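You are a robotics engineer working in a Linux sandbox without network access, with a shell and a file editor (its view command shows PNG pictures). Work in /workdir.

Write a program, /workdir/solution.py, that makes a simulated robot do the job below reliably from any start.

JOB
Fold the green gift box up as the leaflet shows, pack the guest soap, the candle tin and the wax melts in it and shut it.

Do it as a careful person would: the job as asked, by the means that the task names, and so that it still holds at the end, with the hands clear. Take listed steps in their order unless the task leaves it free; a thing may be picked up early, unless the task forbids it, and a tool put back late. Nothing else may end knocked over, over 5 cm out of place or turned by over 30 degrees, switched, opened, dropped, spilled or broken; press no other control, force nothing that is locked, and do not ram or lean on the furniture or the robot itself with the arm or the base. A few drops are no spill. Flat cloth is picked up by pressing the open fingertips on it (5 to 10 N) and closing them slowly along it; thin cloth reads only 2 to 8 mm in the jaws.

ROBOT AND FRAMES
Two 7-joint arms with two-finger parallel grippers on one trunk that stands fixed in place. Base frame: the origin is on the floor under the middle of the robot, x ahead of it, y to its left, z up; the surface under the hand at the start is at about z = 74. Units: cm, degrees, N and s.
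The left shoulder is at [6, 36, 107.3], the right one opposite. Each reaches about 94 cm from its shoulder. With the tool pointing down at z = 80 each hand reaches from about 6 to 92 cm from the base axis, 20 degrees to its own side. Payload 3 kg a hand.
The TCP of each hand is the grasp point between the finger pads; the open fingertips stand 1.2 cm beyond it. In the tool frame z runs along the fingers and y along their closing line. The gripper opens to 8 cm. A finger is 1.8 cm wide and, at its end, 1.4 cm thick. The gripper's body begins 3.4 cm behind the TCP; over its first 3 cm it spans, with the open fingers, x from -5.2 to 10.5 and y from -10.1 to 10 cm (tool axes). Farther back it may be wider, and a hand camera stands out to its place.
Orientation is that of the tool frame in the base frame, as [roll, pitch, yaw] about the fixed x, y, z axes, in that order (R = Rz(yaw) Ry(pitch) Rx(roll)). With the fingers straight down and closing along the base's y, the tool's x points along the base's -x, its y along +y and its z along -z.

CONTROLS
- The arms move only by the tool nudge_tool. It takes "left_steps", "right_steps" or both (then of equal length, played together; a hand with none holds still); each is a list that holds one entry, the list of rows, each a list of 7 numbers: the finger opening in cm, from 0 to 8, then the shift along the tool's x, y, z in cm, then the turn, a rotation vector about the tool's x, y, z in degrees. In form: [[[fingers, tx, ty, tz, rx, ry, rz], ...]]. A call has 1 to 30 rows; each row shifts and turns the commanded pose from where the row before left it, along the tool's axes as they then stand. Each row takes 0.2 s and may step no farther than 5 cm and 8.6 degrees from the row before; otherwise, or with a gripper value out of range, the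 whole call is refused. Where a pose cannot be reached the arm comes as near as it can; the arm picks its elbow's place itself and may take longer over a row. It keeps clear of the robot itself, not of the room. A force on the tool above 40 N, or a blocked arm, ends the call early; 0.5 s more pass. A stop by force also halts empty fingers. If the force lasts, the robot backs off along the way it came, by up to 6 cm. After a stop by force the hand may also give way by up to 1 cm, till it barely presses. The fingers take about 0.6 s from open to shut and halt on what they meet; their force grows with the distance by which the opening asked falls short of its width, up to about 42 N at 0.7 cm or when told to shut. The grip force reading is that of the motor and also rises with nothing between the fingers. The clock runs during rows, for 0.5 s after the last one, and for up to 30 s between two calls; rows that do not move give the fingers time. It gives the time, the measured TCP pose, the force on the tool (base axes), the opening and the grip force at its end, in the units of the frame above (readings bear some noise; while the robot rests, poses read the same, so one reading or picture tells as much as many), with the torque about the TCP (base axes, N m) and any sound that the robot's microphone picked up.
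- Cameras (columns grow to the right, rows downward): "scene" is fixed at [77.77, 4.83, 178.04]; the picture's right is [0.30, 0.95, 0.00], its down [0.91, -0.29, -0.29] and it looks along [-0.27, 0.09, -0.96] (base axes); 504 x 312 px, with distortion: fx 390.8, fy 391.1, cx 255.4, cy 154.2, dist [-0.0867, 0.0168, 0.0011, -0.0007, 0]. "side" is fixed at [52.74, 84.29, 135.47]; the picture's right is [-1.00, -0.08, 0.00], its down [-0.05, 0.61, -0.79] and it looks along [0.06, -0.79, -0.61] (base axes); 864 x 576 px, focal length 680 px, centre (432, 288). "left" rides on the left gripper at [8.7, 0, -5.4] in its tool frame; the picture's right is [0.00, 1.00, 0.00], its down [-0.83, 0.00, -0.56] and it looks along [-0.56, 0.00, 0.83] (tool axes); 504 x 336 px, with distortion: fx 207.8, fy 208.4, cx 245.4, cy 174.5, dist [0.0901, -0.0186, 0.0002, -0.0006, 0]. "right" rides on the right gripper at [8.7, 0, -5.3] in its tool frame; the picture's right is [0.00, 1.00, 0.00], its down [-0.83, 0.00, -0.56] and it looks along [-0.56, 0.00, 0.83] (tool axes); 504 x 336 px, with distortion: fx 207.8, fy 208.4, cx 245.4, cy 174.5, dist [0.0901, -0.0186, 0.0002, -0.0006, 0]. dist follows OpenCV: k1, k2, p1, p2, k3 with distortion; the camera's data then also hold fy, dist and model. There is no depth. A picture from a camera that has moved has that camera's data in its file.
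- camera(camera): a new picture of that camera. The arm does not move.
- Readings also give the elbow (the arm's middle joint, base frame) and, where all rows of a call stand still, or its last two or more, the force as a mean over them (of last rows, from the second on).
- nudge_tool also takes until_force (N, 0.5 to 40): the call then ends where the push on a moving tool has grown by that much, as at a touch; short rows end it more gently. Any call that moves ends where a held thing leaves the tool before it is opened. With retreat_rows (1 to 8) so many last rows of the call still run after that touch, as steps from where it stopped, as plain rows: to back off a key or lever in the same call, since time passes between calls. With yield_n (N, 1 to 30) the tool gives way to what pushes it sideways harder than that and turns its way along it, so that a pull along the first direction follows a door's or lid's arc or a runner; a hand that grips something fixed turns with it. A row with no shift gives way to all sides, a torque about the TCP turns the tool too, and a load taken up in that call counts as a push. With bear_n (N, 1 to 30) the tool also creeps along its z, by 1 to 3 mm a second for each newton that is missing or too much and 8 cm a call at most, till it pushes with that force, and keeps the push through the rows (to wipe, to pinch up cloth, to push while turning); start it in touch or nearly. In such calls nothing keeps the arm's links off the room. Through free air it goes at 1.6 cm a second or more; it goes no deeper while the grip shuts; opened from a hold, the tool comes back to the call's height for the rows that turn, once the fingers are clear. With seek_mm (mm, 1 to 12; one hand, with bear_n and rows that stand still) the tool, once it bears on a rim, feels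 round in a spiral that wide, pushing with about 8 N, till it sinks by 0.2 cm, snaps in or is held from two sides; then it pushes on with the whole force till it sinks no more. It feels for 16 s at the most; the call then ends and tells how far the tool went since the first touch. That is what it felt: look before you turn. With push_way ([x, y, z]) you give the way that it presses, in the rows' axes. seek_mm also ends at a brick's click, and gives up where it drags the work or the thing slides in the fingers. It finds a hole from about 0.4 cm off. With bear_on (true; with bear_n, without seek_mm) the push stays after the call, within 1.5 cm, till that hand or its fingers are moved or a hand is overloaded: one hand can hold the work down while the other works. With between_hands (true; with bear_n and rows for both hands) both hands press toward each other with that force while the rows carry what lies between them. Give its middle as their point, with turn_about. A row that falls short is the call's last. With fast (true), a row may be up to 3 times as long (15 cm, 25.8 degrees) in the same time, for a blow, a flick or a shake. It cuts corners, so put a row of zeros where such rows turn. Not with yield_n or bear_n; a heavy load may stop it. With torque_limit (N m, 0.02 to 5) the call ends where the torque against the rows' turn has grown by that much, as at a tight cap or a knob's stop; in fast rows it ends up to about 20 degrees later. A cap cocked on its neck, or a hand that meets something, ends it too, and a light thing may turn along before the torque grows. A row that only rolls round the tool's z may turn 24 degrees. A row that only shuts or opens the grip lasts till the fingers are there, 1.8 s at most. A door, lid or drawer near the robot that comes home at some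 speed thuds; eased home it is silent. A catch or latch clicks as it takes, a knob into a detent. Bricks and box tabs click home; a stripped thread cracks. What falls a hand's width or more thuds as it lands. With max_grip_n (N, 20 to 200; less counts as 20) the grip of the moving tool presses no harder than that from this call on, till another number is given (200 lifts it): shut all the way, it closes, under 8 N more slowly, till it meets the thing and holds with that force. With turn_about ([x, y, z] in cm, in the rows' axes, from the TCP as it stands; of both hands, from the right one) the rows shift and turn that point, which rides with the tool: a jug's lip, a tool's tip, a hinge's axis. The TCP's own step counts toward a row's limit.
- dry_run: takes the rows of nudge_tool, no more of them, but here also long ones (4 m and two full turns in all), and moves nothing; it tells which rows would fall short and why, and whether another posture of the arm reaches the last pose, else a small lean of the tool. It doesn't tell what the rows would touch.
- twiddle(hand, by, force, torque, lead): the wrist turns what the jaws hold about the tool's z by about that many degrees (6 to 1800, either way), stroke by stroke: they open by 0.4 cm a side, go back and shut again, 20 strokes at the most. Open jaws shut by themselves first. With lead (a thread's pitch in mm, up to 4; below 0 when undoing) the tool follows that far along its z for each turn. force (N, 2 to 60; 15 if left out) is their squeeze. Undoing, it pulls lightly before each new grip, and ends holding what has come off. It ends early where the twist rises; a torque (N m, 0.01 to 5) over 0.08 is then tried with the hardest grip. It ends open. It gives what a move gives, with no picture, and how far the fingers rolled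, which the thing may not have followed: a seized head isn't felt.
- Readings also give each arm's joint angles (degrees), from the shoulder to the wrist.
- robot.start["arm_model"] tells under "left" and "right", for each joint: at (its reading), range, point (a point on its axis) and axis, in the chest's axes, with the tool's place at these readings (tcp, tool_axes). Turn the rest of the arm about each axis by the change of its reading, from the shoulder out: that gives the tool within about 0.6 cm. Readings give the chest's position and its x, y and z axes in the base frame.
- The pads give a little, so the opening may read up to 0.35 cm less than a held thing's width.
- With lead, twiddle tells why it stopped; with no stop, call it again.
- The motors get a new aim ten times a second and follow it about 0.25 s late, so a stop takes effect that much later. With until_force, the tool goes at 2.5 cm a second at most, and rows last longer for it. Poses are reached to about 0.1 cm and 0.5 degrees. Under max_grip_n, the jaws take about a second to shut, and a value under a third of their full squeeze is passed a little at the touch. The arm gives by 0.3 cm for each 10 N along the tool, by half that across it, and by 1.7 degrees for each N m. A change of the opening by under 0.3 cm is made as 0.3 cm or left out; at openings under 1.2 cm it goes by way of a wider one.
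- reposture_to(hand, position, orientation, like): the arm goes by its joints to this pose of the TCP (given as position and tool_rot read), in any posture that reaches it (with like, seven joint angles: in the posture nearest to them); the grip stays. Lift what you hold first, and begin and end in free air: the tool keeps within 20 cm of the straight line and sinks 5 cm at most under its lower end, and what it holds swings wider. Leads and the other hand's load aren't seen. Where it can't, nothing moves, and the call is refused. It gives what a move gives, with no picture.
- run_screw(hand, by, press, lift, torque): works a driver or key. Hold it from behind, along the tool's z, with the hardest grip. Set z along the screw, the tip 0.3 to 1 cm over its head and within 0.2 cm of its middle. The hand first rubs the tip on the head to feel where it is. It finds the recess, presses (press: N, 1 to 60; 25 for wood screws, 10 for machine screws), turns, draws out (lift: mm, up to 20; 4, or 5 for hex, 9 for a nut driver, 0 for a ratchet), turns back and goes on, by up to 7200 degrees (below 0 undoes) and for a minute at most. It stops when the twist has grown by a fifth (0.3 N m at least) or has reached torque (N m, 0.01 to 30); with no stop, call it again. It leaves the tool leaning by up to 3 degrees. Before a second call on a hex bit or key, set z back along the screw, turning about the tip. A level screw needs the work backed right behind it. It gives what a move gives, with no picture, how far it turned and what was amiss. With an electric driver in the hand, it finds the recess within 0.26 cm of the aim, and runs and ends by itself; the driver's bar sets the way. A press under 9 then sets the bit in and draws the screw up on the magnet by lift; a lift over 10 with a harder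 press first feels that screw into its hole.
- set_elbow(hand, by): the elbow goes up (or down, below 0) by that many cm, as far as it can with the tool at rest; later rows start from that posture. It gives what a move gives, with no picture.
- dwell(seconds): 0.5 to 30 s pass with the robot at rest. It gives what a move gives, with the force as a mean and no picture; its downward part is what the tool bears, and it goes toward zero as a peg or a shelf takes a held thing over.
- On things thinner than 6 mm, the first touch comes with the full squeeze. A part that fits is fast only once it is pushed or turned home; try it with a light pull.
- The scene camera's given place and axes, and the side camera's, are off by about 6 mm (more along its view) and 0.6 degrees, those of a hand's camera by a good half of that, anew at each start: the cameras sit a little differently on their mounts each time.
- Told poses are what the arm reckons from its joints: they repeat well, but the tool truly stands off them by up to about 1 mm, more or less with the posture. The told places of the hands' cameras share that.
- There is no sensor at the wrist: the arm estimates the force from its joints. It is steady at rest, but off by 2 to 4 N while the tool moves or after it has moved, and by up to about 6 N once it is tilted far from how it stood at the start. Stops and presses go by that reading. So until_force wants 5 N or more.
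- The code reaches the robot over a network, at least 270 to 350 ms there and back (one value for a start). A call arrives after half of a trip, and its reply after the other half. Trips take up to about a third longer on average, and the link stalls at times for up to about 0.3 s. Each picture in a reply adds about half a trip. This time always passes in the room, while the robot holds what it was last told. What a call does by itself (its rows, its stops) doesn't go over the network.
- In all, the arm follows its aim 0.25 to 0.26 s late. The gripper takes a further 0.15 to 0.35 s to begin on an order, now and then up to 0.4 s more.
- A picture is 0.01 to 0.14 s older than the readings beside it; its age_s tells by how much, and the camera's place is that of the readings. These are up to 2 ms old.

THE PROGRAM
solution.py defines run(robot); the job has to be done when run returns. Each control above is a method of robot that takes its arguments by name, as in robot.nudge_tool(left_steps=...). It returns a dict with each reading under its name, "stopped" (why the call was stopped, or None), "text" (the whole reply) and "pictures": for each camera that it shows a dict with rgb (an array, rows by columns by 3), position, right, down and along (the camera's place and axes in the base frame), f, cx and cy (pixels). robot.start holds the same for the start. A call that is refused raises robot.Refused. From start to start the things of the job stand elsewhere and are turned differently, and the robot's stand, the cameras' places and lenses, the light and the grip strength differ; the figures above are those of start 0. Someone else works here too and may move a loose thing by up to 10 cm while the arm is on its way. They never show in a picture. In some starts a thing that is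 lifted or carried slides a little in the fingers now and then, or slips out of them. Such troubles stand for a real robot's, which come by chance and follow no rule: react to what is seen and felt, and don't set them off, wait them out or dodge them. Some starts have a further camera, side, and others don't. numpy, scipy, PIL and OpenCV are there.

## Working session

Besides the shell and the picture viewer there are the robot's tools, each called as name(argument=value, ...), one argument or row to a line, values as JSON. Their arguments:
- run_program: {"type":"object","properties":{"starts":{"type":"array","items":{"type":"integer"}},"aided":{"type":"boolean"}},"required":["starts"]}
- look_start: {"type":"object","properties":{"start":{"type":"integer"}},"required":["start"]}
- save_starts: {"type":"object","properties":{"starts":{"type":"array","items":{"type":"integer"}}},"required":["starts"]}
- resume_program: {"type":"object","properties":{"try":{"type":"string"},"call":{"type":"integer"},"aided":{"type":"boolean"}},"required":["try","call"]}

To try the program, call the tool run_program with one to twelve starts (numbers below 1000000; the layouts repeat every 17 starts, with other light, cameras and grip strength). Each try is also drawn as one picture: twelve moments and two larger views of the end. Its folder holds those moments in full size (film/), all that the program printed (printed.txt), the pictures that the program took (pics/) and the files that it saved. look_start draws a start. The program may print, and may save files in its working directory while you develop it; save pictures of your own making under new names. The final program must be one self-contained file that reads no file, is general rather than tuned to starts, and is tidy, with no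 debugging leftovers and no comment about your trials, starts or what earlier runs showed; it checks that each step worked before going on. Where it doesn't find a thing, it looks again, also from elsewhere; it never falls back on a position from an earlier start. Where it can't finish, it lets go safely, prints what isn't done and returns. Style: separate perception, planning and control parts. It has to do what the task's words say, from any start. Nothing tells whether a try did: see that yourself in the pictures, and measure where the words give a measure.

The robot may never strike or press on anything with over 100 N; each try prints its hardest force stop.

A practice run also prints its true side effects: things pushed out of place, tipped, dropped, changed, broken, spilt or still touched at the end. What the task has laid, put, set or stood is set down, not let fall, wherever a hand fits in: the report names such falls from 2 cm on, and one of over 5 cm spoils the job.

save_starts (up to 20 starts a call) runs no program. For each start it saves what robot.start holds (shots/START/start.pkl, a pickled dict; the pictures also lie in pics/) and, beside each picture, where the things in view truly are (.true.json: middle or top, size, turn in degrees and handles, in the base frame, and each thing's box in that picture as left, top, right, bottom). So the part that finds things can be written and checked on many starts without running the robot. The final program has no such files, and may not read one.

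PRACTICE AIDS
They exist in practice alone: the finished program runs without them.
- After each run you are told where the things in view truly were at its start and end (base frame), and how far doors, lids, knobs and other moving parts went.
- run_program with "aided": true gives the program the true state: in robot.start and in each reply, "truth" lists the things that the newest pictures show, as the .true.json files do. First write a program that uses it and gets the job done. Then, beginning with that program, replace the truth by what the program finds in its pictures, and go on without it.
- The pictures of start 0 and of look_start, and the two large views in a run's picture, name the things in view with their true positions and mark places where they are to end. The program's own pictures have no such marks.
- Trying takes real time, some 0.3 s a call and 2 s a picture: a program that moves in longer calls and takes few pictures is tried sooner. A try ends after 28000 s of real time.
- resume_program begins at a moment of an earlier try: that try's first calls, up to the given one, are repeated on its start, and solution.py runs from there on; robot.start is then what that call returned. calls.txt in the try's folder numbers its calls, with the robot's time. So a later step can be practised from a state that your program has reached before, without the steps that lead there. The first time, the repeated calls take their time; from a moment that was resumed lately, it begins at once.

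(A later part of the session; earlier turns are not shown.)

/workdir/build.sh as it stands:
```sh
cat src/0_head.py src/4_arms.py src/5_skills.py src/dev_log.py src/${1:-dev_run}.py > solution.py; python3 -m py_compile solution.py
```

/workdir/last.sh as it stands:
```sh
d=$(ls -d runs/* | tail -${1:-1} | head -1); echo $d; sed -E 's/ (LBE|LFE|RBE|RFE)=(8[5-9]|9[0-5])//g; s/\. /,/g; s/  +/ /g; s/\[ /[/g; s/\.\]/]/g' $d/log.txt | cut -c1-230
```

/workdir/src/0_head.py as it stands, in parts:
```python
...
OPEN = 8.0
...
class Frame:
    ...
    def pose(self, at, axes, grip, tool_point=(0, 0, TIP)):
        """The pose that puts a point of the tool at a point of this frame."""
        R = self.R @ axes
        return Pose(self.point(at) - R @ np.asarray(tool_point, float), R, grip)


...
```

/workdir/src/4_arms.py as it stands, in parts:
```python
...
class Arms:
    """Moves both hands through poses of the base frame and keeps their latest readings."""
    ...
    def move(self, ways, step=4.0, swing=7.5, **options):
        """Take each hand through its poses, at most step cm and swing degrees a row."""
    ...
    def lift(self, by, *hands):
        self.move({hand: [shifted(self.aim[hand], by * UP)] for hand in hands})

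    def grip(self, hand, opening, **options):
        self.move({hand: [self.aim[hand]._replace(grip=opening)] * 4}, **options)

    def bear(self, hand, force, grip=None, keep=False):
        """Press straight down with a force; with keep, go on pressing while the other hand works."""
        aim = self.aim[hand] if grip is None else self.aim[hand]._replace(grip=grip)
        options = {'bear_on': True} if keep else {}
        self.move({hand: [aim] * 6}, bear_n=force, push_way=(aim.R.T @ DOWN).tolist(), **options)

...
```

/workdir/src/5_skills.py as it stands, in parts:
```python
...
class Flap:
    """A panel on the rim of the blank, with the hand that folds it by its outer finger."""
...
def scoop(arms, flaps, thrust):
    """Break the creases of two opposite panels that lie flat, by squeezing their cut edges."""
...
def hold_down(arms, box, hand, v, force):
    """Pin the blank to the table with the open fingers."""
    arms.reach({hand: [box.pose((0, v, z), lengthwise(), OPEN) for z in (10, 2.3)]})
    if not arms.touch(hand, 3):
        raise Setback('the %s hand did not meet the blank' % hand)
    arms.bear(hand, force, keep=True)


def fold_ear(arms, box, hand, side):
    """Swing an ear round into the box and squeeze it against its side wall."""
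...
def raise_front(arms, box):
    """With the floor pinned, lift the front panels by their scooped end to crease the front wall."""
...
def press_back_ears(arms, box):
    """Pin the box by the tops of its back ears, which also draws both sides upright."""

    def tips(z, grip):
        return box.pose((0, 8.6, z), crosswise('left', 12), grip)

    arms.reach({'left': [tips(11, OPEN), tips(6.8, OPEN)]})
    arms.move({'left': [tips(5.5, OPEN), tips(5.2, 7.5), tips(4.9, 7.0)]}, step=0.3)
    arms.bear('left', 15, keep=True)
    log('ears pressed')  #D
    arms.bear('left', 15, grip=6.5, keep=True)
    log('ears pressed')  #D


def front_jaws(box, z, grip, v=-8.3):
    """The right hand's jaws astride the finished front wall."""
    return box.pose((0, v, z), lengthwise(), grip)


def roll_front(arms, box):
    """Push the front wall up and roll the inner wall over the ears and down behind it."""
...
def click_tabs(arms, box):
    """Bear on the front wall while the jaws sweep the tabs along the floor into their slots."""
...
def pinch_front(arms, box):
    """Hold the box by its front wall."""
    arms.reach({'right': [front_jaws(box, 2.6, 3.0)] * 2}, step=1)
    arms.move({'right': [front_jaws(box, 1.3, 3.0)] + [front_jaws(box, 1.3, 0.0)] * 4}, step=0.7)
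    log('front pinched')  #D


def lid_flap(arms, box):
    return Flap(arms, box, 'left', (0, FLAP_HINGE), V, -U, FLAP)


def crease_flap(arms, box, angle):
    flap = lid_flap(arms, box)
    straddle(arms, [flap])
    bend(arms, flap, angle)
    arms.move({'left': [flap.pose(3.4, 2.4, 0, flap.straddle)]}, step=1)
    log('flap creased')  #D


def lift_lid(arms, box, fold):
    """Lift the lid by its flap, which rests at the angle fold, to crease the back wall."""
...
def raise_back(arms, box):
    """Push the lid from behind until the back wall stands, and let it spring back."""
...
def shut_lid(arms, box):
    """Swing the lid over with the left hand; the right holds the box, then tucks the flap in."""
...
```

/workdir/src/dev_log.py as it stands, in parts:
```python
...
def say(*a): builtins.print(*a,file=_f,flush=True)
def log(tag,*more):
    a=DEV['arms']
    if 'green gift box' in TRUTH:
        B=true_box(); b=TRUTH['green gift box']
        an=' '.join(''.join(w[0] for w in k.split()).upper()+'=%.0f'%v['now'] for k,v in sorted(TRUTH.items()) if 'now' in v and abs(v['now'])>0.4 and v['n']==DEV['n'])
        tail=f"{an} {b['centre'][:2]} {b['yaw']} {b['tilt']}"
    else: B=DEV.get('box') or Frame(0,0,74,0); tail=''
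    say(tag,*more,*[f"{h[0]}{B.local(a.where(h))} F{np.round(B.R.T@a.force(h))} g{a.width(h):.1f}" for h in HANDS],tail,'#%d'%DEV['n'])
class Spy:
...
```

resume_program(
  try="064_start6",
  call=32,
  aided=true,
)

```text
start 6: the program ran to its end; ended at 125 s after 21 calls; force stops 0; side effects: none; picture: runs/065_start6/film.png
truly, at the start (base frame, cm): green gift box middle [58.0, -5.0, 74.1], turned -2.0 degrees; guest soap middle [44.0, -22.3, 75.1], turned -26.0 degrees; green gift box inside top [58.0, -4.8, 74.3], turned -2.0 degrees; candle tin middle [64.4, -35.8, 75.1], turned -15.0 degrees; wax melts middle [46.7, -32.6, 75.0], turned 111.0 degrees; green gift box back wall middle [58.5, 6.2, 74.1], turned to -0.0 degrees (shut 90.0, open 0.0); green gift box right back ear middle [69.1, 5.7, 74.1], turned to 0.0 degrees (shut 90.0, open 0.0); green gift box right side middle [68.7, -5.4, 74.1], turned to -0.0 degrees (shut 90.0, open 0.0); green gift box lid middle [58.9, 16.8, 74.1], turned to 0.0 degrees (shut 90.0, open 0.0); green gift box left back ear middle [47.8, 6.6, 74.1], turned to 0.0 degrees (shut 90.0, open 0.0); green gift box right lid wing middle [68.6, 16.7, 74.1], turned to 0.0 degrees (shut 90.0, open 0.0); green gift box left side middle [47.4, -4.5, 74.1], turned to -0.0 degrees (shut 90.0, open 0.0); green gift box left lid wing middle [49.3, 17.6, 74.1], turned to 0.0 degrees (shut 90.0, open 0.0); green gift box front wall middle [57.5, -16.2, 74.1], turned to -0.0 degrees (shut 90.0, open 0.0); gift box leaflet middle [89.5, 11.9, 87.3], turned -103.0 degrees; green gift box right front ear middle [68.2, -16.7, 74.1], turned to -0.0 degrees (shut 90.0, open 0.0)
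truly, at the end (base frame, cm): green gift box middle [49.4, 5.2, 74.2], turned 8.0 degrees; guest soap middle [44.0, -22.3, 75.1], turned -25.0 degrees; green gift box inside top [49.3, 5.4, 74.3], turned 8.0 degrees; candle tin middle [64.4, -35.8, 75.1], turned -15.0 degrees; wax melts middle [46.7, -32.6, 75.0], turned 111.0 degrees; green gift box right side middle [57.9, 6.5, 76.6], turned to 79.3 degrees (shut 90.0, open 0.0); green gift box left side middle [40.7, 4.0, 76.6], turned to 77.0 degrees (shut 90.0, open 0.0); green gift box left front ear middle [42.3, -7.2, 76.6], turned to -0.8 degrees (shut 90.0, open 0.0); green gift box right front ear middle [59.8, -4.6, 76.6], turned to -6.1 degrees (shut 90.0, open 0.0); green gift box right back ear middle [56.6, 17.5, 76.5], turned to -6.1 degrees (shut 90.0, open 0.0); green gift box front wall middle [51.0, -5.8, 74.2], turned to 0.0 degrees (shut 90.0, open 0.0); green gift box wall top middle [51.4, -8.6, 74.2], turned to 0.0 degrees (shut 90.0, open 0.0); green gift box left back ear middle [39.1, 15.0, 76.6], turned to -0.8 degrees (shut 90.0, open 0.0); green gift box back wall middle [47.8, 16.3, 74.1], turned to -0.0 degrees (shut 90.0, open 0.0); green gift box inner wall middle [51.8, -11.4, 74.2], turned to 0.0 degrees (shut 90.0, open 0.0); green gift box right lid wing middle [54.8, 28.4, 75.8], turned to 59.2 degrees (shut 90.0, open 0.0)
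truly, parts that move: green gift box back wall turns from 90 (shut) to 0 (open) degrees: -0 at the start, -0.1 to 0.1 on the way, -0 at the end; green gift box right back ear turns from 90 (shut) to 0 (open) degrees: 0 at the start, -17.4 to 0 on the way, -6.1 at the end; green gift box right side turns from 90 (shut) to 0 (open) degrees: -0 at the start, -0 to 145.1 on the way, 79.3 at the end; green gift box lid turns from 90 (shut) to 0 (open) degrees: 0 at the start, 0 to 0.1 on the way, -0 at the end; green gift box left back ear turns from 90 (shut) to 0 (open) degrees: 0 at the start, -9.9 to 0.1 on the way, -0.8 at the end; green gift box right lid wing turns from 90 (shut) to 0 (open) degrees: 0 at the start, 0 to 116.8 on the way, 59.2 at the end; green gift box left side turns from 90 (shut) to 0 (open) degrees: -0 at the start, -0 to 141.7 on the way, 77 at the end; green gift box left lid wing turns from 90 (shut) to 0 (open) degrees: 0 at the start, 0 to 117.7 on the way, 60 at the end
```

```bash
cd /workdir && sh last.sh
```

```text
runs/065_start6
 err l[0.03 -0.13 0.06] rot[0.16 -0.15 -0.31] T[0.12 -0.1 0.22] r[0.03 0.06 -0.06] rot[-0, -0.3 0.39] T[-0.19 -0.19 0.01]
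 err l[-0.05 -0.03 0.06] rot[0.15 -0.05 -0.35] T[0.14 -0.02 0.26] r[0.08 0.03 -0.04] rot[-0.01 -0.21 0.33] T[-0.17 -0.1 0.03]
 err l[0.04 -0.03 0.27] rot[0.18 -0.78 -0.34] T[0.08 -0.26 0.22] r[0.11 0.04 0.25] rot[-0.02 0.09 0.25] T[-0.26 0.25 0.03]
table [np.float64(74.06496834482026), np.float64(74.06338087980765)] l[10, -0.51 0.71] F[-0, 0, 8] g8.0 r[-9.97 -3.46 0.75] F[1,1,7] g8.0 LS=1 RLW=59 RS=0 [49.7, 5.3] 5.0 0 #3
 err l[0.52 0.18 0.32] rot[0.28 -1.33 0.16] T[0.25 -0.48 0.2 ] r[-0.26 -0.06 -0.06] rot[0.15 0.38 0.37] T[-0.32 0.28 -0.06]
 err l[1.21 0.45 0.77] rot[0.47 -1.87 0.67] T[0.37 -0.43 0.26] r[-0.88 0.1 -0.27] rot[-0.24 0.96 0.71] T[-0.18 0.23 0.11]
 err l[1.21 0.46 0.78] rot[0.16 -1.81 0.63] T[0.41 -0.7 0.35] r[-0.89 0.08 -0.27] rot[-0.26 1.09 0.74] T[-0.21 0.23 0.05]
squeezed 22.0 l[9.17 -0.37 0.58] F[21, 3,10] g8.0 r[-9.01 -3.75 0.56] F[-21, -2, 1] g8.0 LS=1 RLW=59 [49.6, 5.3] 5.0 0 #6
 err l[1.1 0.49 0.48] rot[0.2 -0.75 0.77] T[0.29 -0.03 0.18] r[-0.92 0, -0.26] rot[-0.23 0.83 0.92] T[-0.06 0.27 -0.13]
scoop 11 22.0 21.5 l[9.03 -0.37 0.93] F[22, 2, 6] g8.0 r[-8.91 -3.8 1.17] F[-21, -4, -2] g8.0 LS=12 RLW=59 RS=8 [49.6, 5.3] 5.0 0 #7
 err l[1.15 0.53 0.62] rot[0.2 -0.85 0.79] T[0.21 -0.17 0.24] r[-0.89 0.02 -0.2 ] rot[-0.06 1.27 0.97] T[-0.29 0.38 -0.07]
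scoop 22 22.3 21.3 l[8.89 -0.31 1.45] F[22, 3, 8] g8.0 r[-8.58 -3.83 1.68] F[-20, -3, 2] g8.0 LS=24 RLW=59 RS=19 [49.5, 5.3] 5.0 0 #8
 err l[1.08 0.49 0.77] rot[0.28 -1.2 0.6 ] T[0.13 -0.25 0.38] r[-0.77 0.03 -0.05] rot[-0.21 0.79 0.82] T[-0.35 0.5 -0.03]
scoop 33 22.0 22.8 l[8.45 -0.45 1.99] F[21, 1,14] g8.0 r[-8.25 -3.7 2.2 ] F[-19, -5, 7] g8.0 LS=35 RLW=59 RS=31 [49.5, 5.3] 6.0 0 #9
 err l[0.85 0.39 0.73] rot[0.42 -0.84 0.55] T[0.22 -0.12 0.06] r[-0.53 0.02 0.07] rot[-0.2 0.72 0.65] T[-0.21 0.34 -0.19]
scoop 44 19.9 19.0 l[7.98 -0.51 2.46] F[20, 4,14] g8.0 r[-7.7 -3.7 2.63] F[-13, 0, 6] g8.0 LS=47 RLW=59 RS=42 [49.5, 5.3] 6.0 0 #10
 err l[0.01 -0.03 -0.01] rot[0.18 0.2 -0.08] T[0.11 -0.26 0.11] r[0.04 -0.09 -0.07] rot[-0.09 -0.1 0.06] T[-0.12 -0.02 -0.25]
scooped l[10.21 -0.64 8.42] F[-2,-1, 1] g8.0 r[-9.81 -3.32 8.36] F[0, 2,-2] g8.0 LS=20 RLW=59 RS=16 [49.5, 5.2] 6.0 0 #11
bent l[1.95 -0.49 3.14] F[12, 1,14] g6.3 r[-9.7 -3.47 1.12] F[-5, 1, 1] g6.3 LS=21 RBE=-5 RFE=-5 RS=140 [49.1, 5.1] 6.0 0 #14
short 0.33 l[1.78 -0.49 2.87] F[6, 1,18] g6.3 r[-9.7 -3.47 1.13] F[-5, 1, 0] g6.3 LS=21 RBE=-17 RFE=-17 RS=145 [49.1, 5.1] 6.0 0 #15
stop l[5.31 -0.79 1.78] F[1,0,2] g6.2 r[-9.71 -3.44 1.14] F[-1, 2,-1] g6.2 LS=21 RBE=-6 RFE=-6 RLW=59 RS=88 [49.3, 5.3] 7.0 0 #17
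bent l[4.69 -0.75 1.91] F[4,1,2] g6.2 r[-2.18 -3.66 3.14] F[-6, 2, 9] g6.3 LBE=-3 LFE=-3 LS=138 RBE=-6 RFE=-6 RS=110 [50.1, 5.4] 8.0 0 #18
short 0.33 l[4.69 -0.75 1.91] F[4,1,2] g6.2 r[-2.05 -3.68 2.97] F[-5, 5,13] g6.2 LBE=-10 LFE=-10 LS=142 RBE=-6 RFE=-6 RS=110 [50.1, 5.4] 8.0 0 #19
released l[8.07 -0.81 10.37] F[-1,-0, 0] g6.2 r[-8.02 -3.25 10.36] F[0, 1,-1] g6.2 LBE=-1 LFE=-1 LS=77 RBE=-6 RFE=-6 RLW=59 RS=79 [49.4, 5.2] 8.0 0 #21
```

```bash
cd /workdir && cat > src/t1.py <<'EOF'
def park(arms,box,left=(0,24,16),right=(0,-22,16)):
    arms.move({h:[box.pose(at,box.R.T@arms.aim[h].R,OPEN)] for h,at in (('left',left),('right',right)) if at})
def run(robot):
    robot=Spy(robot); arms=Arms(robot); B=true_box
    try:
        park(arms,B(),(0,22,14),(0,-14,14))
        hold_down(arms,B(),'right',-11,15)
        for s in (-1,1): fold_ear(arms,B(),'left',s); log('ear')
        arms.lift(10,'right'); park(arms,B(),None,(0,-22,14)); hold_down(arms,B(),'left',12.5,15)
        for s in (-1,1): fold_ear(arms,B(),'right',s); log('ear')
        park(arms,B(),None,(0,-25,14)); arms.lift(10,'left'); b=B()
        scoop(arms,[lid_flap(arms,b),Flap(arms,b,'right',(0,-14.1),-V,-U,5.0,gain=1.2)],24)
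        raise_front(arms,B()); log('front'); press_back_ears(arms,B()); roll_front(arms,B())
        if not click_tabs(arms,B()): return
        arms.lift(8,'left'); pinch_front(arms,B()); crease_flap(arms,B(),120)
        lift_lid(arms,B(),62); raise_back(arms,B())
        arms.grip('right',4); arms.lift(9,'right'); park(arms,B(),None,(0,-20,16)); log('ready')
        shut_lid(arms,B()); robot.dwell(seconds=10); log('wait')
    except Setback as e: say('SETBACK',e); log('at')
EOF
sh build.sh t1
```

```text
(no output)
```

resume_program(
  try="065_start6",
  call=53,
  aided=true,
)

```text
start 6: the program ran to its end; ended at 283 s after 65 calls; force stops 1, the hardest at 43 N; side effects: gift set front is still touched; gift set roll is still touched; gift set inner is still touched; gift set right back ear is still touched; gift set left back ear is still touched; picture: runs/066_start6/film.png
truly, at the start (base frame, cm): green gift box middle [58.0, -5.0, 74.1], turned -2.0 degrees; guest soap middle [44.0, -22.3, 75.1], turned -26.0 degrees; green gift box inside top [58.0, -4.8, 74.3], turned -2.0 degrees; candle tin middle [64.4, -35.8, 75.1], turned -15.0 degrees; wax melts middle [46.7, -32.6, 75.0], turned 111.0 degrees; green gift box back wall middle [58.5, 6.2, 74.1], turned to -0.0 degrees (shut 90.0, open 0.0); green gift box right back ear middle [69.1, 5.7, 74.1], turned to 0.0 degrees (shut 90.0, open 0.0); green gift box right side middle [68.7, -5.4, 74.1], turned to -0.0 degrees (shut 90.0, open 0.0); green gift box lid middle [58.9, 16.8, 74.1], turned to 0.0 degrees (shut 90.0, open 0.0); green gift box left back ear middle [47.8, 6.6, 74.1], turned to 0.0 degrees (shut 90.0, open 0.0); green gift box right lid wing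 middle [68.6, 16.7, 74.1], turned to 0.0 degrees (shut 90.0, open 0.0); green gift box left side middle [47.4, -4.5, 74.1], turned to -0.0 degrees (shut 90.0, open 0.0); green gift box left lid wing middle [49.3, 17.6, 74.1], turned to 0.0 degrees (shut 90.0, open 0.0); green gift box front wall middle [57.5, -16.2, 74.1], turned to -0.0 degrees (shut 90.0, open 0.0); gift box leaflet middle [89.5, 11.9, 87.3], turned -103.0 degrees; green gift box right front ear middle [68.2, -16.7, 74.1], turned to -0.0 degrees (shut 90.0, open 0.0)
truly, at the end (base frame, cm): green gift box middle [49.5, 5.4, 74.1], turned 8.0 degrees; guest soap middle [44.0, -22.3, 75.1], turned -25.0 degrees; green gift box inside top [49.5, 5.6, 74.3], turned 8.0 degrees; candle tin middle [64.4, -35.8, 75.1], turned -15.0 degrees; wax melts middle [46.7, -32.6, 75.0], turned 111.0 degrees; green gift box wall top middle [50.8, -3.1, 79.4], turned to 57.0 degrees (shut 90.0, open 0.0); green gift box inner wall middle [50.4, -0.4, 79.1], turned to 47.2 degrees (shut 90.0, open 0.0); green gift box front wall middle [50.8, -3.3, 76.7], turned to 86.9 degrees (shut 90.0, open 0.0); green gift box right back ear middle [53.9, 14.4, 76.9], turned to 93.0 degrees (shut 90.0, open 0.0); green gift box left front ear middle [45.3, -3.6, 76.9], turned to 90.2 degrees (shut 90.0, open 0.0); green gift box right front ear middle [56.2, -1.9, 76.9], turned to 90.9 degrees (shut 90.0, open 0.0); green gift box back wall middle [47.9, 16.5, 74.1], turned to 0.0 degrees (shut 90.0, open 0.0); green gift box left back ear middle [42.7, 12.9, 76.9], turned to 88.8 degrees (shut 90.0, open 0.0); green gift box left side middle [41.2, 4.2, 76.7], turned to 84.6 degrees (shut 90.0, open 0.0); green gift box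 right side middle [57.8, 6.7, 76.7], turned to 84.1 degrees (shut 90.0, open 0.0); green gift box lid middle [46.3, 27.0, 74.1], turned to -0.0 degrees (shut 90.0, open 0.0)
truly, parts that move: green gift box back wall turns from 90 (shut) to 0 (open) degrees: -0 at the start, -0.1 to -0 on the way, 0 at the end; green gift box right back ear turns from 90 (shut) to 0 (open) degrees: 0 at the start, -17.4 to 170.4 on the way, 93 at the end; green gift box right side turns from 90 (shut) to 0 (open) degrees: -0 at the start, -0 to 145.1 on the way, 84.1 at the end; green gift box lid turns from 90 (shut) to 0 (open) degrees: 0 at the start, 0 to 0.1 on the way, -0 at the end; green gift box left back ear turns from 90 (shut) to 0 (open) degrees: 0 at the start, -9.9 to 166.9 on the way, 88.8 at the end; green gift box right lid wing turns from 90 (shut) to 0 (open) degrees: 0 at the start, 0 to 59.3 on the way, 59.1 at the end; green gift box left side turns from 90 (shut) to 0 (open) degrees: -0 at the start, -0 to 141.7 on the way, 84.6 at the end; green gift box left lid wing turns from 90 (shut) to 0 (open) degrees: 0 at the start, 0 to 60 on the way, 59.9 at the end
```

```bash
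cd /workdir && sh last.sh
```

```text
runs/066_start6
ear squeezed l[-7.72 5.17 3.54] F[-2,-1, 1] g1.2 r[0.06 -11.04 0.32] F[-3, 0,15] g8.0 LBE=167 LLW=60 LS=89 RBE=-6 RFE=-6 RS=79 [49.4, 5.3] 8.0 0 #8
ear l[-8.75 11.11 9.51] F[-2, 0, 1] g6.5 r[0.06 -11.04 0.32] F[-2,-0,14] g8.0 LLW=60 LS=76 RBE=-6 RFE=-6 RS=79 [49.4, 5.3] 8.0 0 #10
ear squeezed l[7.71 5.2 3.54] F[1,-1, 0] g1.0 r[0.06 -11.04 0.32] F[-3, 0,16] g8.0 LS=76 RBE=170 RFE=-6 RLW=59 RS=92 [49.4, 5.3] 8.0 0 #13
ear l[8.57 11.18 9.59] F[-1, 1, 1] g6.5 r[0.06 -11.04 0.32] F[-3,-0,16] g8.0 LS=76 RFE=-6 RLW=59 RS=77 [49.4, 5.3] 8.0 0 #15
ear squeezed l[-0.06 12.41 0.36] F[-4, 0,15] g8.0 r[-7.8 -5.25 3.46] F[-1, 1,-0] g1.2 LLW=60 LS=89 RLW=59 RS=77 [49.5, 5.3] 8.0 0 #24
ear l[-0.05 12.41 0.36] F[-3, 1,15] g8.0 r[-8.79 -11.21 9.51] F[-0, 2,-1] g6.5 LLW=60 LS=76 RLW=59 RS=77 [49.5, 5.3] 8.0 0 #26
ear squeezed l[-0.05 12.41 0.36] F[-4, 0,15] g8.0 r[7.78 -5.14 3.47] F[1,1,0] g1.2 LLW=60 RFE=167 RLW=59 RS=89 [49.5, 5.3] 8.0 0 #29
ear l[-0.05 12.41 0.36] F[-3, 0,13] g8.0 r[8.7 -11.19 9.46] F[0, 2,-1] g6.5 LLW=60 RLW=59 RS=78 [49.5, 5.3] 8.0 0 #31
table [np.float64(74.05488889798963), np.float64(74.08120584776883)] l[0.04 30.9 0.34] F[0,0,6] g8.0 r[-0.07 -15.98 0.38] F[1,1,6] g8.0 LLW=60 LS=76 RLW=59 RS=78 [49.4, 5.3] 8.0 0 #37
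squeezed 26.7 l[-0.11 30.1 0.23] F[1,23, 6] g8.0 r[-0.27 -15.03 0.23] F[1,-25, 4] g8.0 LLW=60 LS=76 RLW=59 RS=78 [49.4, 5.2] 8.0 0 #40
scoop 11 26.7 23.7 l[-0.12 30.02 0.6 ] F[1,24, 3] g8.0 r[-0.23 -14.93 0.89] F[2,-23, 4] g8.0 IW=7 LLW=60 LS=76 LF=10 RLW=59 RS=78 WT=6 [49.4, 5.2] 8.0 0 #41
scoop 22 26.9 23.4 l[-0.24 29.86 1.08] F[2,23, 6] g8.0 r[-0.26 -14.55 1.58] F[3,-22, 8] g8.0 IW=15 LLW=60 LS=76 LF=22 RLW=59 RS=78 WT=13 [49.5, 5.2] 8.0 0 #42
scoop 33 26.6 19.7 l[-0.23 29.53 1.58] F[1,18, 7] g8.0 r[-0.29 -14, 2.16] F[1,-17, 12] g8.0 IW=30 LLW=60 LS=76 LF=34 RLW=59 RS=78 WT=12 [49.5, 5.2] 8.0 0 #43
scoop 44 28.0 7.1 l[-0.16 28.38 1.86] F[-1, 5, 2] g8.0 r[-0.37 -12.89 2.45] F[-0,-4, 9] g7.9 IW=17 LLW=60 LS=76 LF=17 RLW=59 RS=78 [49.4, 5.3] 8.0 0 #44
scooped l[0.03 30.92 8.1 ] F[-2, 0,-0] g8.0 r[-0.1 -15.92 8.11] F[0, 2,-1] g8.0 IW=17 LLW=60 LS=76 LF=17 RLW=59 RS=78 [49.4, 5.3] 8.0 0 #45
front up l[0.03 8.96 0.33] F[-5, 4,20] g8.0 r[-0.21 -5.88 8.71] F[1, 0,-1] g6.0 FW=83 IW=25 LS=76 RLW=59 RS=78 WT=5 [49.4, 5.3] 8.0 0 #51
front l[0.01 8.96 9.63] F[-2,-1,-0] g8.0 r[-0.07 -15.09 12.73] F[0,-1,-1] g6.0 FW=39 IW=19 LS=76 RLW=59 RS=78 WT=1 [49.4, 5.3] 8.0 0 #53
ears pressed l[0.16 8.53 5.24] F[-2, 2,15] g6.9 r[0.03 -15.08 12.62] F[-0, 1,-0] g6.0 FW=39 IW=19 LS=81 RLW=59 RS=83 WT=1 [49.4, 5.3] 8.0 0 #57
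ears pressed l[0.17 8.53 5.06] F[-2, 2,15] g6.4 r[0.03 -15.08 12.62] F[-0, 0,-0] g6.0 FW=39 IW=19 LS=84 RLW=59 RS=85 WT=1 [49.4, 5.3] 8.0 0 #58
over l[0.17 8.35 5.07] F[-1, 1,14] g6.4 r[0.05 -8.97 5.76] F[-0,-3, 2] g5.2 FW=92 IW=41 LS=84 RFE=113 RLW=59 RS=85 WT=35 [49.4, 5.4] 8.0 0 #60
(-6.5, 5.7, 8, 4) l[0.15 8.37 5.06] F[-1, 1,14] g6.4 r[0.07 -8.48 5.66] F[-2, 1, 6] g4.1 FW=90 IW=43 LS=84 RLW=59 RS=85 WT=43 [49.4, 5.4] 8.0 0 #61
(-6.6, 5, 4, 2.8) l[0.18 8.39 5.02] F[0, 0,16] g6.3 r[0.06 -7.91 5.3 ] F[-3, 2,10] g2.8 FW=88 IW=45 LS=85 RLW=59 RS=85 WT=57 [49.4, 5.4] 8.0 0 #62
(-6.6, 4.3, 0, 2.3) l[0.2 8.45 4.99] F[1, 2,15] g6.3 r[0.08 -7.6 5.16] F[-5, 2,21] g2.3 FW=89 IW=53 LS=86 RLW=59 RS=85 WT=56 [49.4, 5.4] 8.0 0 #63
(-6.3, 3.9, 0, 2.6) l[0.2 8.46 4.99] F[1, 2,15] g6.3 r[0.1 -7.49 5.13] F[-8,-0,29] g2.6 FW=89 IW=51 LS=86 RLW=59 RS=85 WT=57 [49.4, 5.4] 8.0 0 #64
STOP stopped in row 3 (right hand): the force on the tool passed its limit at 43 N (the readings are from after the stop); the commanded pose is now the measured one #65
SETBACK stopped in row 3 (right hand): the force on the tool passed its limit at 43 N (the readings are from after the stop); the commanded pose is now the measured one
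at l[0.2 8.49 5.17] F[-0, 2, 6] g6.4 r[0.11 -7.12 5.17] F[-0, 1, 5] g3.5 FW=87 IW=47 LS=85 RLW=59 RS=84 WT=57 [49.5, 5.4] 8.0 0 #65
```

```bash
cd /workdir && for r in 051 053; do d=$(ls -d runs/${r}_*); echo $d; sed -E 's/ (LBE|LFE|RBE|RFE)=(8[5-9]|9[0-5])//g; s/\. /,/g; s/  +/ /g; s/\[ /[/g; s/\.\]/]/g' $d/log.txt | cut -c1-200 | tail -32; done; tail -40 runs/053*/solution.py
```

```text
runs/051_start6
sq l[-0.15 30.05 0.21] F[-1,17, 5] r[-0.14 -15.1 0.23] F[2,-19, 5]? LLW=96 LS=75? RLW=103 RS=85 [-0.11 -0.09 0.2 ] 7.0 0 #6
sq 30.1 l[-0.18 30.05 0.21] F[-2,22, 6] r[-0.17 -15.09 0.22] F[2,-23, 5]? LLW=96 LS=75? RLW=103 RS=85 [-0.1 0.01 0.2 ] 7.0 0 #7
11 30.1 [23,25] l[-0.19 30.03 0.66] F[-1,22, 2] r[-0.22 -14.94 0.85] F[1,-24, 5] IW=7? LLW=96 LS=75 LF=11? RLW=103 RS=85 WT=6 [-0.2 0.02 0.2 ] 7.0 0 #8
22 30.4 [21,24] l[-0.08 29.84 1.14] F[-1,21, 4] r[-0.2 -14.63 1.5 ] F[-0,-22, 10] IW=14? LLW=96 LS=75 LF=23? RLW=103 RS=85 WT=12 [-0.1 0.01 0.2 ] 7.0 0 #9
33 30.8 [22,21] l[-0.08 29.49 1.62] F[0,21, 8] r[-0.17 -14.11 2.04] F[3,-18, 12] IW=26? LLW=96 LS=75 LF=35? RLW=103 RS=85 WT=14 [-0.1 0.01 0.2 ] 7.0 0 #10
44 30.9 [20,22] l[-0.08 29.01 1.97] F[-2,17,11] r[-0.2 -13.46 2.45] F[2,-16, 16] IW=42? LLW=96 LS=75 LF=47? RLW=103 RS=85 WT=11 [-0.1 0.01 0.2 ] 7.0 0 #11
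rel l[0.02 31.01 8.09] F[0,2,0] r[0.06 -15.99 7.93] F[-1, 1,-1] IW=17? LLW=96 LS=75 LF=20? RLW=103 RS=85 [-0.17 0.22 0.2 ] 7.0 0 #12
held l[0.01 9.02 0.34] F[-5, 3,19] r[0.18 -16.24 7.95] F[-1, 0,-1] IW=17 LLW=96? LS=75 LF=20? RLW=103? RS=85 [0, 0, 0.1] 7.0 0 #16
up l[0.02 6.01 0.34] F[-3, 2,20] r[-0.01 -8.81 7.49] F[-0,-1,-1] FW=82 IW=25 LLW=96? LS=75 LF=20? RLW=103? RS=85 WT=5 [0.11 0.09 0.1 ] 7.0 0 #18
rel l[0.02 6.01 0.34] F[-4, 3,21] r[0.02 -15.13 7.54] F[0,-0, 0] FW=41 IW=19 LLW=96? LS=75 LF=20? RLW=103? RS=85 WT=2 [0.11 0.09 0.1 ] 7.0 0 #19
held l[0.04 8.76 5.06] F[-2,-1,14] r[-0.1 -12.37 8.66] F[-0,-0, 0] FW=39 IW=19 LLW=96? LS=84 LF=20? RLW=103? RS=87 WT=1 [-0.37 0.25 0.1 ] 7.0 0 #24
rolled l[0.1 8.66 5, ] F[-1,-1,15] r[0.04 -6.88 2.99] F[1,2,4] FW=87 IW=77 LLW=96? LS=85 LF=20? RLW=103? RS=87 WT=53 [-0.46 0.36 0.1 ] 7.0 0 #26
pre l[0.6 8.34 4.97] F[-0,-1,16] r[0.06 -7.05 1.04] F[-8,-3,26] FW=89 IW=92 LLW=96? LS=86 LF=20? RLW=103? RS=87 WT=53 [0, 0, 0.1] 7.0 0 #28
 3.58 4.8
lift l[0.59 8.37 5.01] F[-1,-1,15] r[0.04 -7.04 1.06] F[-5,-4,20] FW=88 IW=91 LLW=96? LS=86 LF=20? RLW=103? RS=87 WT=53 [0, 0, 0.1] 7.0 0 #29
 3.62 5.3
shut l[0.58 8.36 4.93] F[-1,-0,14] r[0.05 -8.15 1, ] F[-3, 3,16] FW=90 IW=120 LBE=96 LLW=96? LS=88 LF=20? RLW=103? RS=88 WT=60 [0.01 0.1 0.1 ] 7.0 0 #30
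 0.9 34.9
press l[0.57 8.36 4.9 ] F[-1,-2,15] r[0.09 -8.03 0.9 ] F[-7,-3,28] FW=90 IW=107 LBE=96 LLW=96? LS=88 LF=20? RLW=103? RS=88 WT=69 [0.01 0.1 0.1 ] 7.0 0 #32
 1.31 0.4
open l[0.49 8.35 4.91] F[-2,-0,15] r[-0.03 -8.27 0.91] F[-4, 1,18] FW=87 IW=64 LBE=96 LLW=96? LS=87 LF=20? RLW=103? RS=89 WT=72 [0.01 0.1 0.1 ] 7.0 0 #34
165 l[-0.1 26.06 1.22] F[1,1,5] r[-0.01 -8.63 0.9 ] F[-0,-2, 7] FW=90 IW=109? LLW=96 LS=88 LF=162? RLW=103 RS=89 WT=71 [0.06 -0.31 0.2 ] 7.0 0 #42
pressed l[-0.06 25.99 0.72] F[-1,-1,15] r[-0.02 -8.6 0.9 ] F[0,-1, 7] FW=90 IW=109? LLW=96 LS=88 LF=172? RLW=103 RS=89 WT=71 [0.06 -0.31 0.1 ] 7.0 0 #43
rel l[-0.08 31.39 8.48] F[-1, 1, 1] r[-0.05 -8.55 0.92] F[1,-1, 7] FW=90 IW=109? LLW=96 LS=88 LF=99? RLW=103 RS=89 WT=71 [0.17 -0.22 0.1 ] 7.0 0 #45
runs/053_start6
6 l[0.42 8.51 4.7 ] F[-2, 1,13] r[0.26 -12.6 8.64] F[-0,-0, 0] FW=39 IW=19 LS=89 RS=92 WT=1 [0, 0, 0.1] 7.0 0 #2
5.95 0.0
5.5 l[0.54 8.49 4.57] F[-1, 0,15] r[0.25 -12.61 8.64] F[-0,-0, 0] FW=39 IW=19 LS=89 RS=92 WT=1 [-0.1 0.01 0.1 ] 7.0 0 #3
5.5 0.1
5 l[0.6 8.49 4.54] F[1,-0,15] r[0.26 -12.61 8.64] F[-0,-0, 0] FW=39 IW=19 LS=86 RS=92 WT=1 [-0.3 0.04 0.1 ] 7.0 0 #4
5.02 0.6
over l[3.55 8.43 4.59] F[1,-1,14] r[0.06 -6.27 6.37] F[-1,-5, 2] FW=90 IW=40 LS=86 RS=92 WT=36 [0, 0, 0.1] 7.0 0 #6
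 5.25 0.1
(-6.5, 5.7, 8, 4) l[2.89 8.44 4.57] F[1,-0,14] r[0.06 -6.39 5.94] F[-0, 1, 6] FW=88 IW=43 LS=86 RS=92 WT=46 [0, 0, 0.1] 7.0 0 #7
 4.0 1.1
(-6.6, 5, 4, 2.8) l[2.29 8.45 4.56] F[1,-0,14] r[0.06 -6.47 5.24] F[0,1,5] FW=85 IW=42 LS=86 RS=92 WT=64 [0, 0, 0.1] 7.0 0 #8
 2.82 0.6
(-6.6, 4.3, 0, 2.3) l[2.04 8.45 4.55] F[1,-0,14] r[0.07 -6.63 4.68] F[-2,-3, 9] FW=87 IW=51 LS=87 RS=92 WT=71 [0, 0, 0.1] 7.0 0 #9
 2.4 3.0
(-6.3, 3.9, 0, 2.6) l[2.21 8.45 4.57] F[1,-0,14] r[0.12 -6.28 4.2 ] F[2,-1, 8] FW=88 IW=51 LS=88 RS=92 WT=76 [0, 0, 0.1] 7.0 0 #10
 2.72 1.9
(-5.4, 3.0, 0, 3.5) l[2.66 8.46 4.58] F[1,-0,14] r[0.04 -5.34 3.13] F[1,-0, 5] FW=89 IW=54 LS=88 RS=92 WT=79 [0, 0, 0.1] 7.0 0 #11
 3.49 0.8
(-5.6, 1.8, 0, 3.3) l[2.55 8.47 4.58] F[1, 0,14] r[0.04 -5.53 1.94] F[1,-1, 6] FW=89 IW=65 LS=88 RS=92 WT=81 [-0.1 0.01 0.1 ] 7.0 0 #12
 3.23 2.0
(-6.4, 1.4, 0, 2.4) l[2.11 8.46 4.56] F[1, 0,14] r[0.05 -6.28 1.48] F[0,3,5] FW=90 IW=76 LS=89 RS=92 WT=86 [-0.07 0.21 0.1 ] 7.0 0 #13
 2.21 1.1
(-7.2, 1.4, 0, 1.6) l[1.68 8.44 4.55] F[0,-0,14] r[0.04 -7.1 1.42] F[2,5,3] FW=89 IW=88 LS=88 RS=92 WT=79 [0, 0, 0.1] 7.0 0 #14
 1.79 11.9
(-7.87, 1.4, 0, 0) l[0.86 8.43 4.54] F[-0, 0,14] r[0.05 -8.26 1.44] F[0,3,3] FW=90 IW=110 LS=88 RS=92 WT=70 [0, 0, 0.1] 7.0 0 #15
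 0.93 35.7
loose l[1.51 8.46 4.54] F[-1,-0,14] r[0.05 -7.46 1.35] F[1, 2,-0] FW=90 IW=109 LS=88 RS=92 WT=70 [0, 0, 0.2] 7.0 0 #16
 1.31 0.1
bear l[1.52 8.46 4.52] F[-1, 1,15] r[0.04 -7.43 0.89] F[-6,-3,19] FW=90 IW=106 LS=88 RS=92 WT=72 [0, 0, 0.1] 7.0 0 #17
 1.34 0.6
open l[4.88 8.44 4.61] F[-2, 1,15] r[0.06 -4.34 2.55] F[0,1,0] FW=90 IW=106 LS=88 RS=92 WT=72 [0, 0, 0.1] 7.0 0 #20
 7.94 0.0
    hold(g,B,'left',9,20); rep(g,B,'held')
    def P(v,z,L,G=6.):
        R=B.F([0,sin(L),-cos(L)],x=[-1,0,0]); return tip(B.p(0,v,z),R,[0,-G/2,1.2])+(G,)
    def rp(t): rep(g,B,t,[0,-3,1.2])
    g.go(right=[P(-20,8,14),P(-20,.6,14)]); settle(g)
    g.go(right=[P(*w) for w in ((-18.3,.6,14),(-17.3,1.4,18),(-16,2.8,22),(-14.5,4.3,22),(-13,5.5,22),(-11,6.8,22),(-8.7,7.5,22))],step=.5); rp('up')
    g.go(right=[P(-15,7.5,22)],step=1); rp('rel')
    B=Box(g); up(g,'left',9); R=B.F([0,-sin(12),-cos(12)],x=[0,1,0])
    g.go(left=[tip(B.p(0,8.8,9),R,[0,0,1.2]),tip(B.p(0,8.8,6.3),R,[0,0,1.2])]); settle(g)
    g.go(left=[tip(B.p(0,8.8,z),R,[0,0,1.2])+(G,) for z,G in ((5.5,8),(5.2,7.5),(4.9,7),(4.5,7))],step=.2)
    g.play({'left':still(g,'left',6)},bear_n=15,push_way=(R.T@DOWN).tolist(),bear_on=True); rep(g,B,'held')
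    def P(v,z,L,G=5.3):
        R=B.F([0,sin(L),-cos(L)],x=[-1,0,0]); return tip(B.p(0,v,z),R,[0,G/2,1.2])+(G,)
    g.go(right=[P(-17,12,12),P(-17.5,7.2,12)]); settle(g)
    g.go(right=[P(*w) for w in ((-10,7.5,12),(-8,7.6,12),(-6.3,7.3,12),(-5.2,6.4,12),(-4.5,5.3,12),(-4.4,4.5,12),(-4.9,3.2,10,4.2))],step=.6); rep(g,B,'rolled')
def tabs(g):
    B=Box(g); h='right'; R=B.F(DOWN,x=[-1,0,0])
    def Q(z,G): return tip(B.p(0,-8.83,z),R,[0,-max(G,.96)/2,1.2])+(G,)
    def rp(t): rep(g,B,t); print('     ',g.r['right_grip_width'],g.r['right_grip_force'])
    def bear(n): return g.play({h:still(g,h,8)},bear_n=n)
    g.go(right=[Q(2,4),Q(1.2,3.6)],step=.5); bear(26); rp('pre')
    g.go(right=[Q(1.4,3.6)],step=.3); rp('lift')
    g.go(right=[Q(1.4,G) for G in (3.3,3,2.7,2.4,2.1,1.8,1.5,1.3,0,0,0)]); rp('shut')
    g.go(right=[Q(1.4,1.3)]*3+[Q(1,1.3)]); bear(26); rp('press')
    g.go(right=[Q(1.4,1.3)]); g.go(right=[tip(B.p(0,-8.3,1.4),R,[0,0,1.2])+(8,)]*3); rep(g,B,'open')
def run(robot):
    g=Rig(robot); B=Box(g); h='right'
    def P(v,z,L,G=5.3):
        R=B.F([0,sin(L),-cos(L)],x=[-1,0,0]); return tip(B.p(0,v,z),R,[0,max(G,.96)/2,1.2])+(G,)
    def rp(t): rep(g,B,t,[0,g.grip[h]/2,1.2]); print('     ',g.r['right_grip_width'],g.r['right_grip_force'])
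    for G in (6.5,6,5.5,5):
        g.play({'left':[g.cmd['left']+(G,)]*4},bear_n=15,push_way=(g.cmd['left'][1].T@DOWN).tolist(),bear_on=True); rep(g,B,G); print(g.r['left_grip_width'],g.r['left_grip_force'])
    B=Box(g)
    g.go(right=[P(-17,12,12),P(-17.5,7.2,12)]); settle(g)
    g.go(right=[P(*w) for w in ((-10,7.5,12),(-8,7.6,12),(-6.6,7.2,12),(-6.2,6.3,12))],step=.6); rp('over')
    for w in ((-6.5,5.7,8,4),(-6.6,5,4,2.8),(-6.6,4.3,0,2.3),(-6.3,3.9,0,2.6),(-5.4,3.0,0,3.5),(-5.6,1.8,0,3.3),(-6.4,1.4,0,2.4),(-7.2,1.4,0,1.6),(-7.87,1.4,0,0)):
        g.go(right=[P(*w)]*2,step=.4); rp(w)
    g.go(right=[P(-7.5,1.4,0,1.3)]*3); rp('loose')
    r=g.play({h:still(g,h,6)},bear_n=20); rp('bear')
    g.go(right=[P(-7.5,2.5,0,1.3)]); settle(g); g.go(right=[P(-4.3,2.5,0,8)]*3); rp('open')
```

```bash
cd /workdir && python3 - <<'EOF'
import re
p='src/5_skills.py'; s=open(p).read()
s=s.replace("""    arms.bear('left', 15, keep=True)
    log('ears pressed')  #D
    arms.bear('left', 15, grip=6.5, keep=True)
    log('ears pressed')  #D
""","""    for grip in (7.0, 6.2, 5.4):
        arms.bear('left', 15, grip, keep=True)
        log('ears pressed')  #D
""")
open(p,'w').write(s)
p='src/t1.py'; s=open(p).read()
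a=s.index("        park(arms,B(),(0,22,14)"); b=s.index("press_back_ears")
s=s[:a]+"        "+s[b:]
open(p,'w').write(s)
EOF
sh build.sh t1
```

```text
(no output)
```

resume_program(
  try="066_start6",
  call=106,
  aided=true,
)

```text
start 6: the program ran to its end; ended at 293 s after 17 calls; force stops 1, the hardest at 40 N; side effects: gift set front is still touched; gift set inner is still touched; gift set right back ear is still touched; gift set left back ear is still touched; picture: runs/067_start6/film.png
truly, at the start (base frame, cm): green gift box middle [58.0, -5.0, 74.1], turned -2.0 degrees; guest soap middle [44.0, -22.3, 75.1], turned -26.0 degrees; green gift box inside top [58.0, -4.8, 74.3], turned -2.0 degrees; candle tin middle [64.4, -35.8, 75.1], turned -15.0 degrees; wax melts middle [46.7, -32.6, 75.0], turned 111.0 degrees; green gift box back wall middle [58.5, 6.2, 74.1], turned to -0.0 degrees (shut 90.0, open 0.0); green gift box right back ear middle [69.1, 5.7, 74.1], turned to 0.0 degrees (shut 90.0, open 0.0); green gift box right side middle [68.7, -5.4, 74.1], turned to -0.0 degrees (shut 90.0, open 0.0); green gift box lid middle [58.9, 16.8, 74.1], turned to 0.0 degrees (shut 90.0, open 0.0); green gift box left back ear middle [47.8, 6.6, 74.1], turned to 0.0 degrees (shut 90.0, open 0.0); green gift box right lid wing middle [68.6, 16.7, 74.1], turned to 0.0 degrees (shut 90.0, open 0.0); green gift box left side middle [47.4, -4.5, 74.1], turned to -0.0 degrees (shut 90.0, open 0.0); green gift box left lid wing middle [49.3, 17.6, 74.1], turned to 0.0 degrees (shut 90.0, open 0.0); green gift box front wall middle [57.5, -16.2, 74.1], turned to -0.0 degrees (shut 90.0, open 0.0); gift box leaflet middle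 [89.5, 11.9, 87.3], turned -103.0 degrees; green gift box right front ear middle [68.2, -16.7, 74.1], turned to -0.0 degrees (shut 90.0, open 0.0)
truly, at the end (base frame, cm): green gift box middle [49.4, 5.7, 74.2], turned 8.0 degrees; guest soap middle [44.0, -22.3, 75.1], turned -25.0 degrees; green gift box inside top [49.3, 5.9, 74.3], turned 8.0 degrees; candle tin middle [64.4, -35.8, 75.1], turned -15.0 degrees; wax melts middle [46.7, -32.6, 75.0], turned 111.0 degrees; green gift box front wall middle [50.5, -2.9, 76.7], turned to 89.8 degrees (shut 90.0, open 0.0); green gift box inner wall middle [50.4, -2.2, 76.9], turned to 108.6 degrees (shut 90.0, open 0.0); green gift box wall top middle [50.5, -2.6, 79.3], turned to 69.6 degrees (shut 90.0, open 0.0); green gift box right front ear middle [55.6, -1.9, 76.6], turned to 89.6 degrees (shut 90.0, open 0.0); green gift box left front ear middle [45.4, -3.3, 76.6], turned to 89.6 degrees (shut 90.0, open 0.0); green gift box right back ear middle [53.5, 14.4, 76.6], turned to 95.9 degrees (shut 90.0, open 0.0); green gift box left back ear middle [43.0, 13.1, 76.6], turned to 93.0 degrees (shut 90.0, open 0.0); green gift box back wall middle [47.8, 16.8, 74.1], turned to 0.0 degrees (shut 90.0, open 0.0); green gift box right side middle [57.4, 6.8, 76.7], turned to 91.4 degrees (shut 90.0, open 0.0); green gift box left side middle [41.4, 4.6, 76.7], turned to 91.7 degrees (shut 90.0, open 0.0); green gift box lid middle [46.4, 27.3, 74.1], turned to -0.0 degrees (shut 90.0, open 0.0)
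truly, parts that move: green gift box back wall turns from 90 (shut) to 0 (open) degrees: -0 at the start, -0 to 0.1 on the way, 0 at the end; green gift box right back ear turns from 90 (shut) to 0 (open) degrees: 0 at the start, -6.1 to 170.4 on the way, 95.9 at the end; green gift box right side turns from 90 (shut) to 0 (open) degrees: -0 at the start, -0 to 92.5 on the way, 91.4 at the end; green gift box lid turns from 90 (shut) to 0 (open) degrees: 0 at the start, 0 to 0 on the way, -0 at the end; green gift box left back ear turns from 90 (shut) to 0 (open) degrees: 0 at the start, -0.8 to 166.9 on the way, 93 at the end; green gift box right lid wing turns from 90 (shut) to 0 (open) degrees: 0 at the start, 0 to 59.2 on the way, 59.1 at the end; green gift box left side turns from 90 (shut) to 0 (open) degrees: -0 at the start, -0 to 92 on the way, 91.7 at the end; green gift box left lid wing turns from 90 (shut) to 0 (open) degrees: 0 at the start, 0 to 59.9 on the way, 59.9 at the end
```

```bash
cd /workdir && sh last.sh
```

```text
runs/067_start6
ears pressed l[0.08 8.54 5.2 ] F[-2, 2,14] g6.8 r[-0.12 -15.05 12.75] F[-0, 0,-1] g6.0 FW=39 IW=19 LS=83 RS=83 WT=1 [49.4, 5.3] 8.0 0 #3
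ears pressed l[0.06 8.54 4.87] F[-2, 1,14] g6.0 r[-0.12 -15.05 12.75] F[-0,-0,-1] g6.0 FW=39 IW=19 LS=87 RS=88 WT=1 [49.4, 5.3] 8.0 0 #4
ears pressed l[0.11 8.54 4.56] F[-2, 2,14] g5.3 r[-0.12 -15.05 12.75] F[-1,-0,-1] g6.0 FW=39 IW=19 LS=92 RS=92 WT=1 [49.4, 5.3] 8.0 0 #5
over l[0.1 8.33 4.57] F[-2,-1,16] g5.3 r[0.05 -8.92 5.83] F[0,-3, 2] g5.2 FW=90 IW=41 LS=92 RS=92 WT=35 [49.4, 5.4] 8.0 0 #7
(-6.5, 5.7, 8, 4) l[0.1 8.36 4.58] F[-2,-0,15] g5.3 r[0.08 -8.47 5.68] F[0,1,5] g4.1 FW=88 IW=44 LS=92 RS=92 WT=44 [49.4, 5.4] 8.0 0 #8
(-6.6, 5, 4, 2.8) l[0.1 8.37 4.58] F[-1, 0,15] g5.3 r[0.07 -7.98 5.1 ] F[1,1,4] g2.8 FW=85 IW=43 LS=92 RS=92 WT=65 [49.4, 5.4] 8.0 0 #9
(-6.6, 4.3, 0, 2.3) l[0.1 8.37 4.58] F[-2, 0,16] g5.3 r[0.1 -7.81 4.59] F[-1,-0, 6] g2.4 FW=87 IW=44 LS=92 RS=92 WT=79 [49.4, 5.4] 8.0 0 #10
(-6.3, 3.9, 0, 2.6) l[0.09 8.4 4.6 ] F[-1,-0,16] g5.4 r[0.08 -7.6 4.15] F[0,-1, 6] g2.7 FW=88 IW=42 LS=92 RS=92 WT=84 [49.4, 5.4] 8.0 0 #11
(-5.4, 3, 0, 3.5) l[0.09 8.42 4.6 ] F[-1, 0,15] g5.4 r[0, -7.1 3.04] F[-0, 1, 2] g3.5 FW=90 IW=40 LS=92 RS=92 WT=91 [49.4, 5.4] 8.0 0 #12
(-5.6, 1.8, 0, 3.3) l[0.08 8.43 4.59] F[-1, 1,15] g5.4 r[0.05 -7.24 1.89] F[0,2,4] g3.3 FW=89 IW=48 LS=92 RS=92 WT=98 [49.4, 5.4] 8.0 0 #13
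(-6.4, 1.4, 0, 2.4) l[0.07 8.34 4.59] F[-1, 1,15] g5.4 r[0.09 -7.67 1.52] F[0,4,6] g2.4 FW=89 IW=61 LS=92 RS=92 WT=98 [49.4, 5.5] 8.0 0 #14
(-7.2, 1.4, 0, 1.6) l[0.08 8.42 4.59] F[-1, 0,15] g5.4 r[0.04 -7.86 1.58] F[1,5,5] g1.8 FW=89 IW=84 LS=92 RS=92 WT=82 [49.4, 5.4] 8.0 0 #15
tabs 24 1.6 l[0.07 8.43 4.59] F[-0, 1,15] g5.3 r[0.08 -7.88 1.43] F[-4, 2,22] g1.9 FW=89 IW=85 LS=92 RS=92 WT=81 [49.4, 5.4] 8.0 0 #16
STOP stopped in row 1 (left hand): the force on the tool passed its limit at 40 N (the readings are from after the stop); the commanded pose is now the measured one #17
SETBACK stopped in row 1 (left hand): the force on the tool passed its limit at 40 N (the readings are from after the stop); the commanded pose is now the measured one
at l[0.18 8.13 4.78] F[-1, 1, 4] g5.4 r[0.11 -8.27 1.28] F[-1,-1, 1] g1.0 FW=90 IW=109 LS=92 RBE=96 RS=91 WT=70 [49.3, 5.7] 8.0 0 #17
```

```bash
cd /workdir && python3 - <<'EOF'
p='src/t1.py'; s=open(p).read()
s=s.replace("press_back_ears(arms,B()); roll_front(arms,B())","arms.move({'right':[front_jaws(B(),1.2,1.6,-8.0)]}); arms.lift(8,'left'); log('left off')").replace("arms.lift(8,'left'); pinch_front","pinch_front")
open(p,'w').write(s)
EOF
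sh build.sh t1
```

```text
(no output)
```

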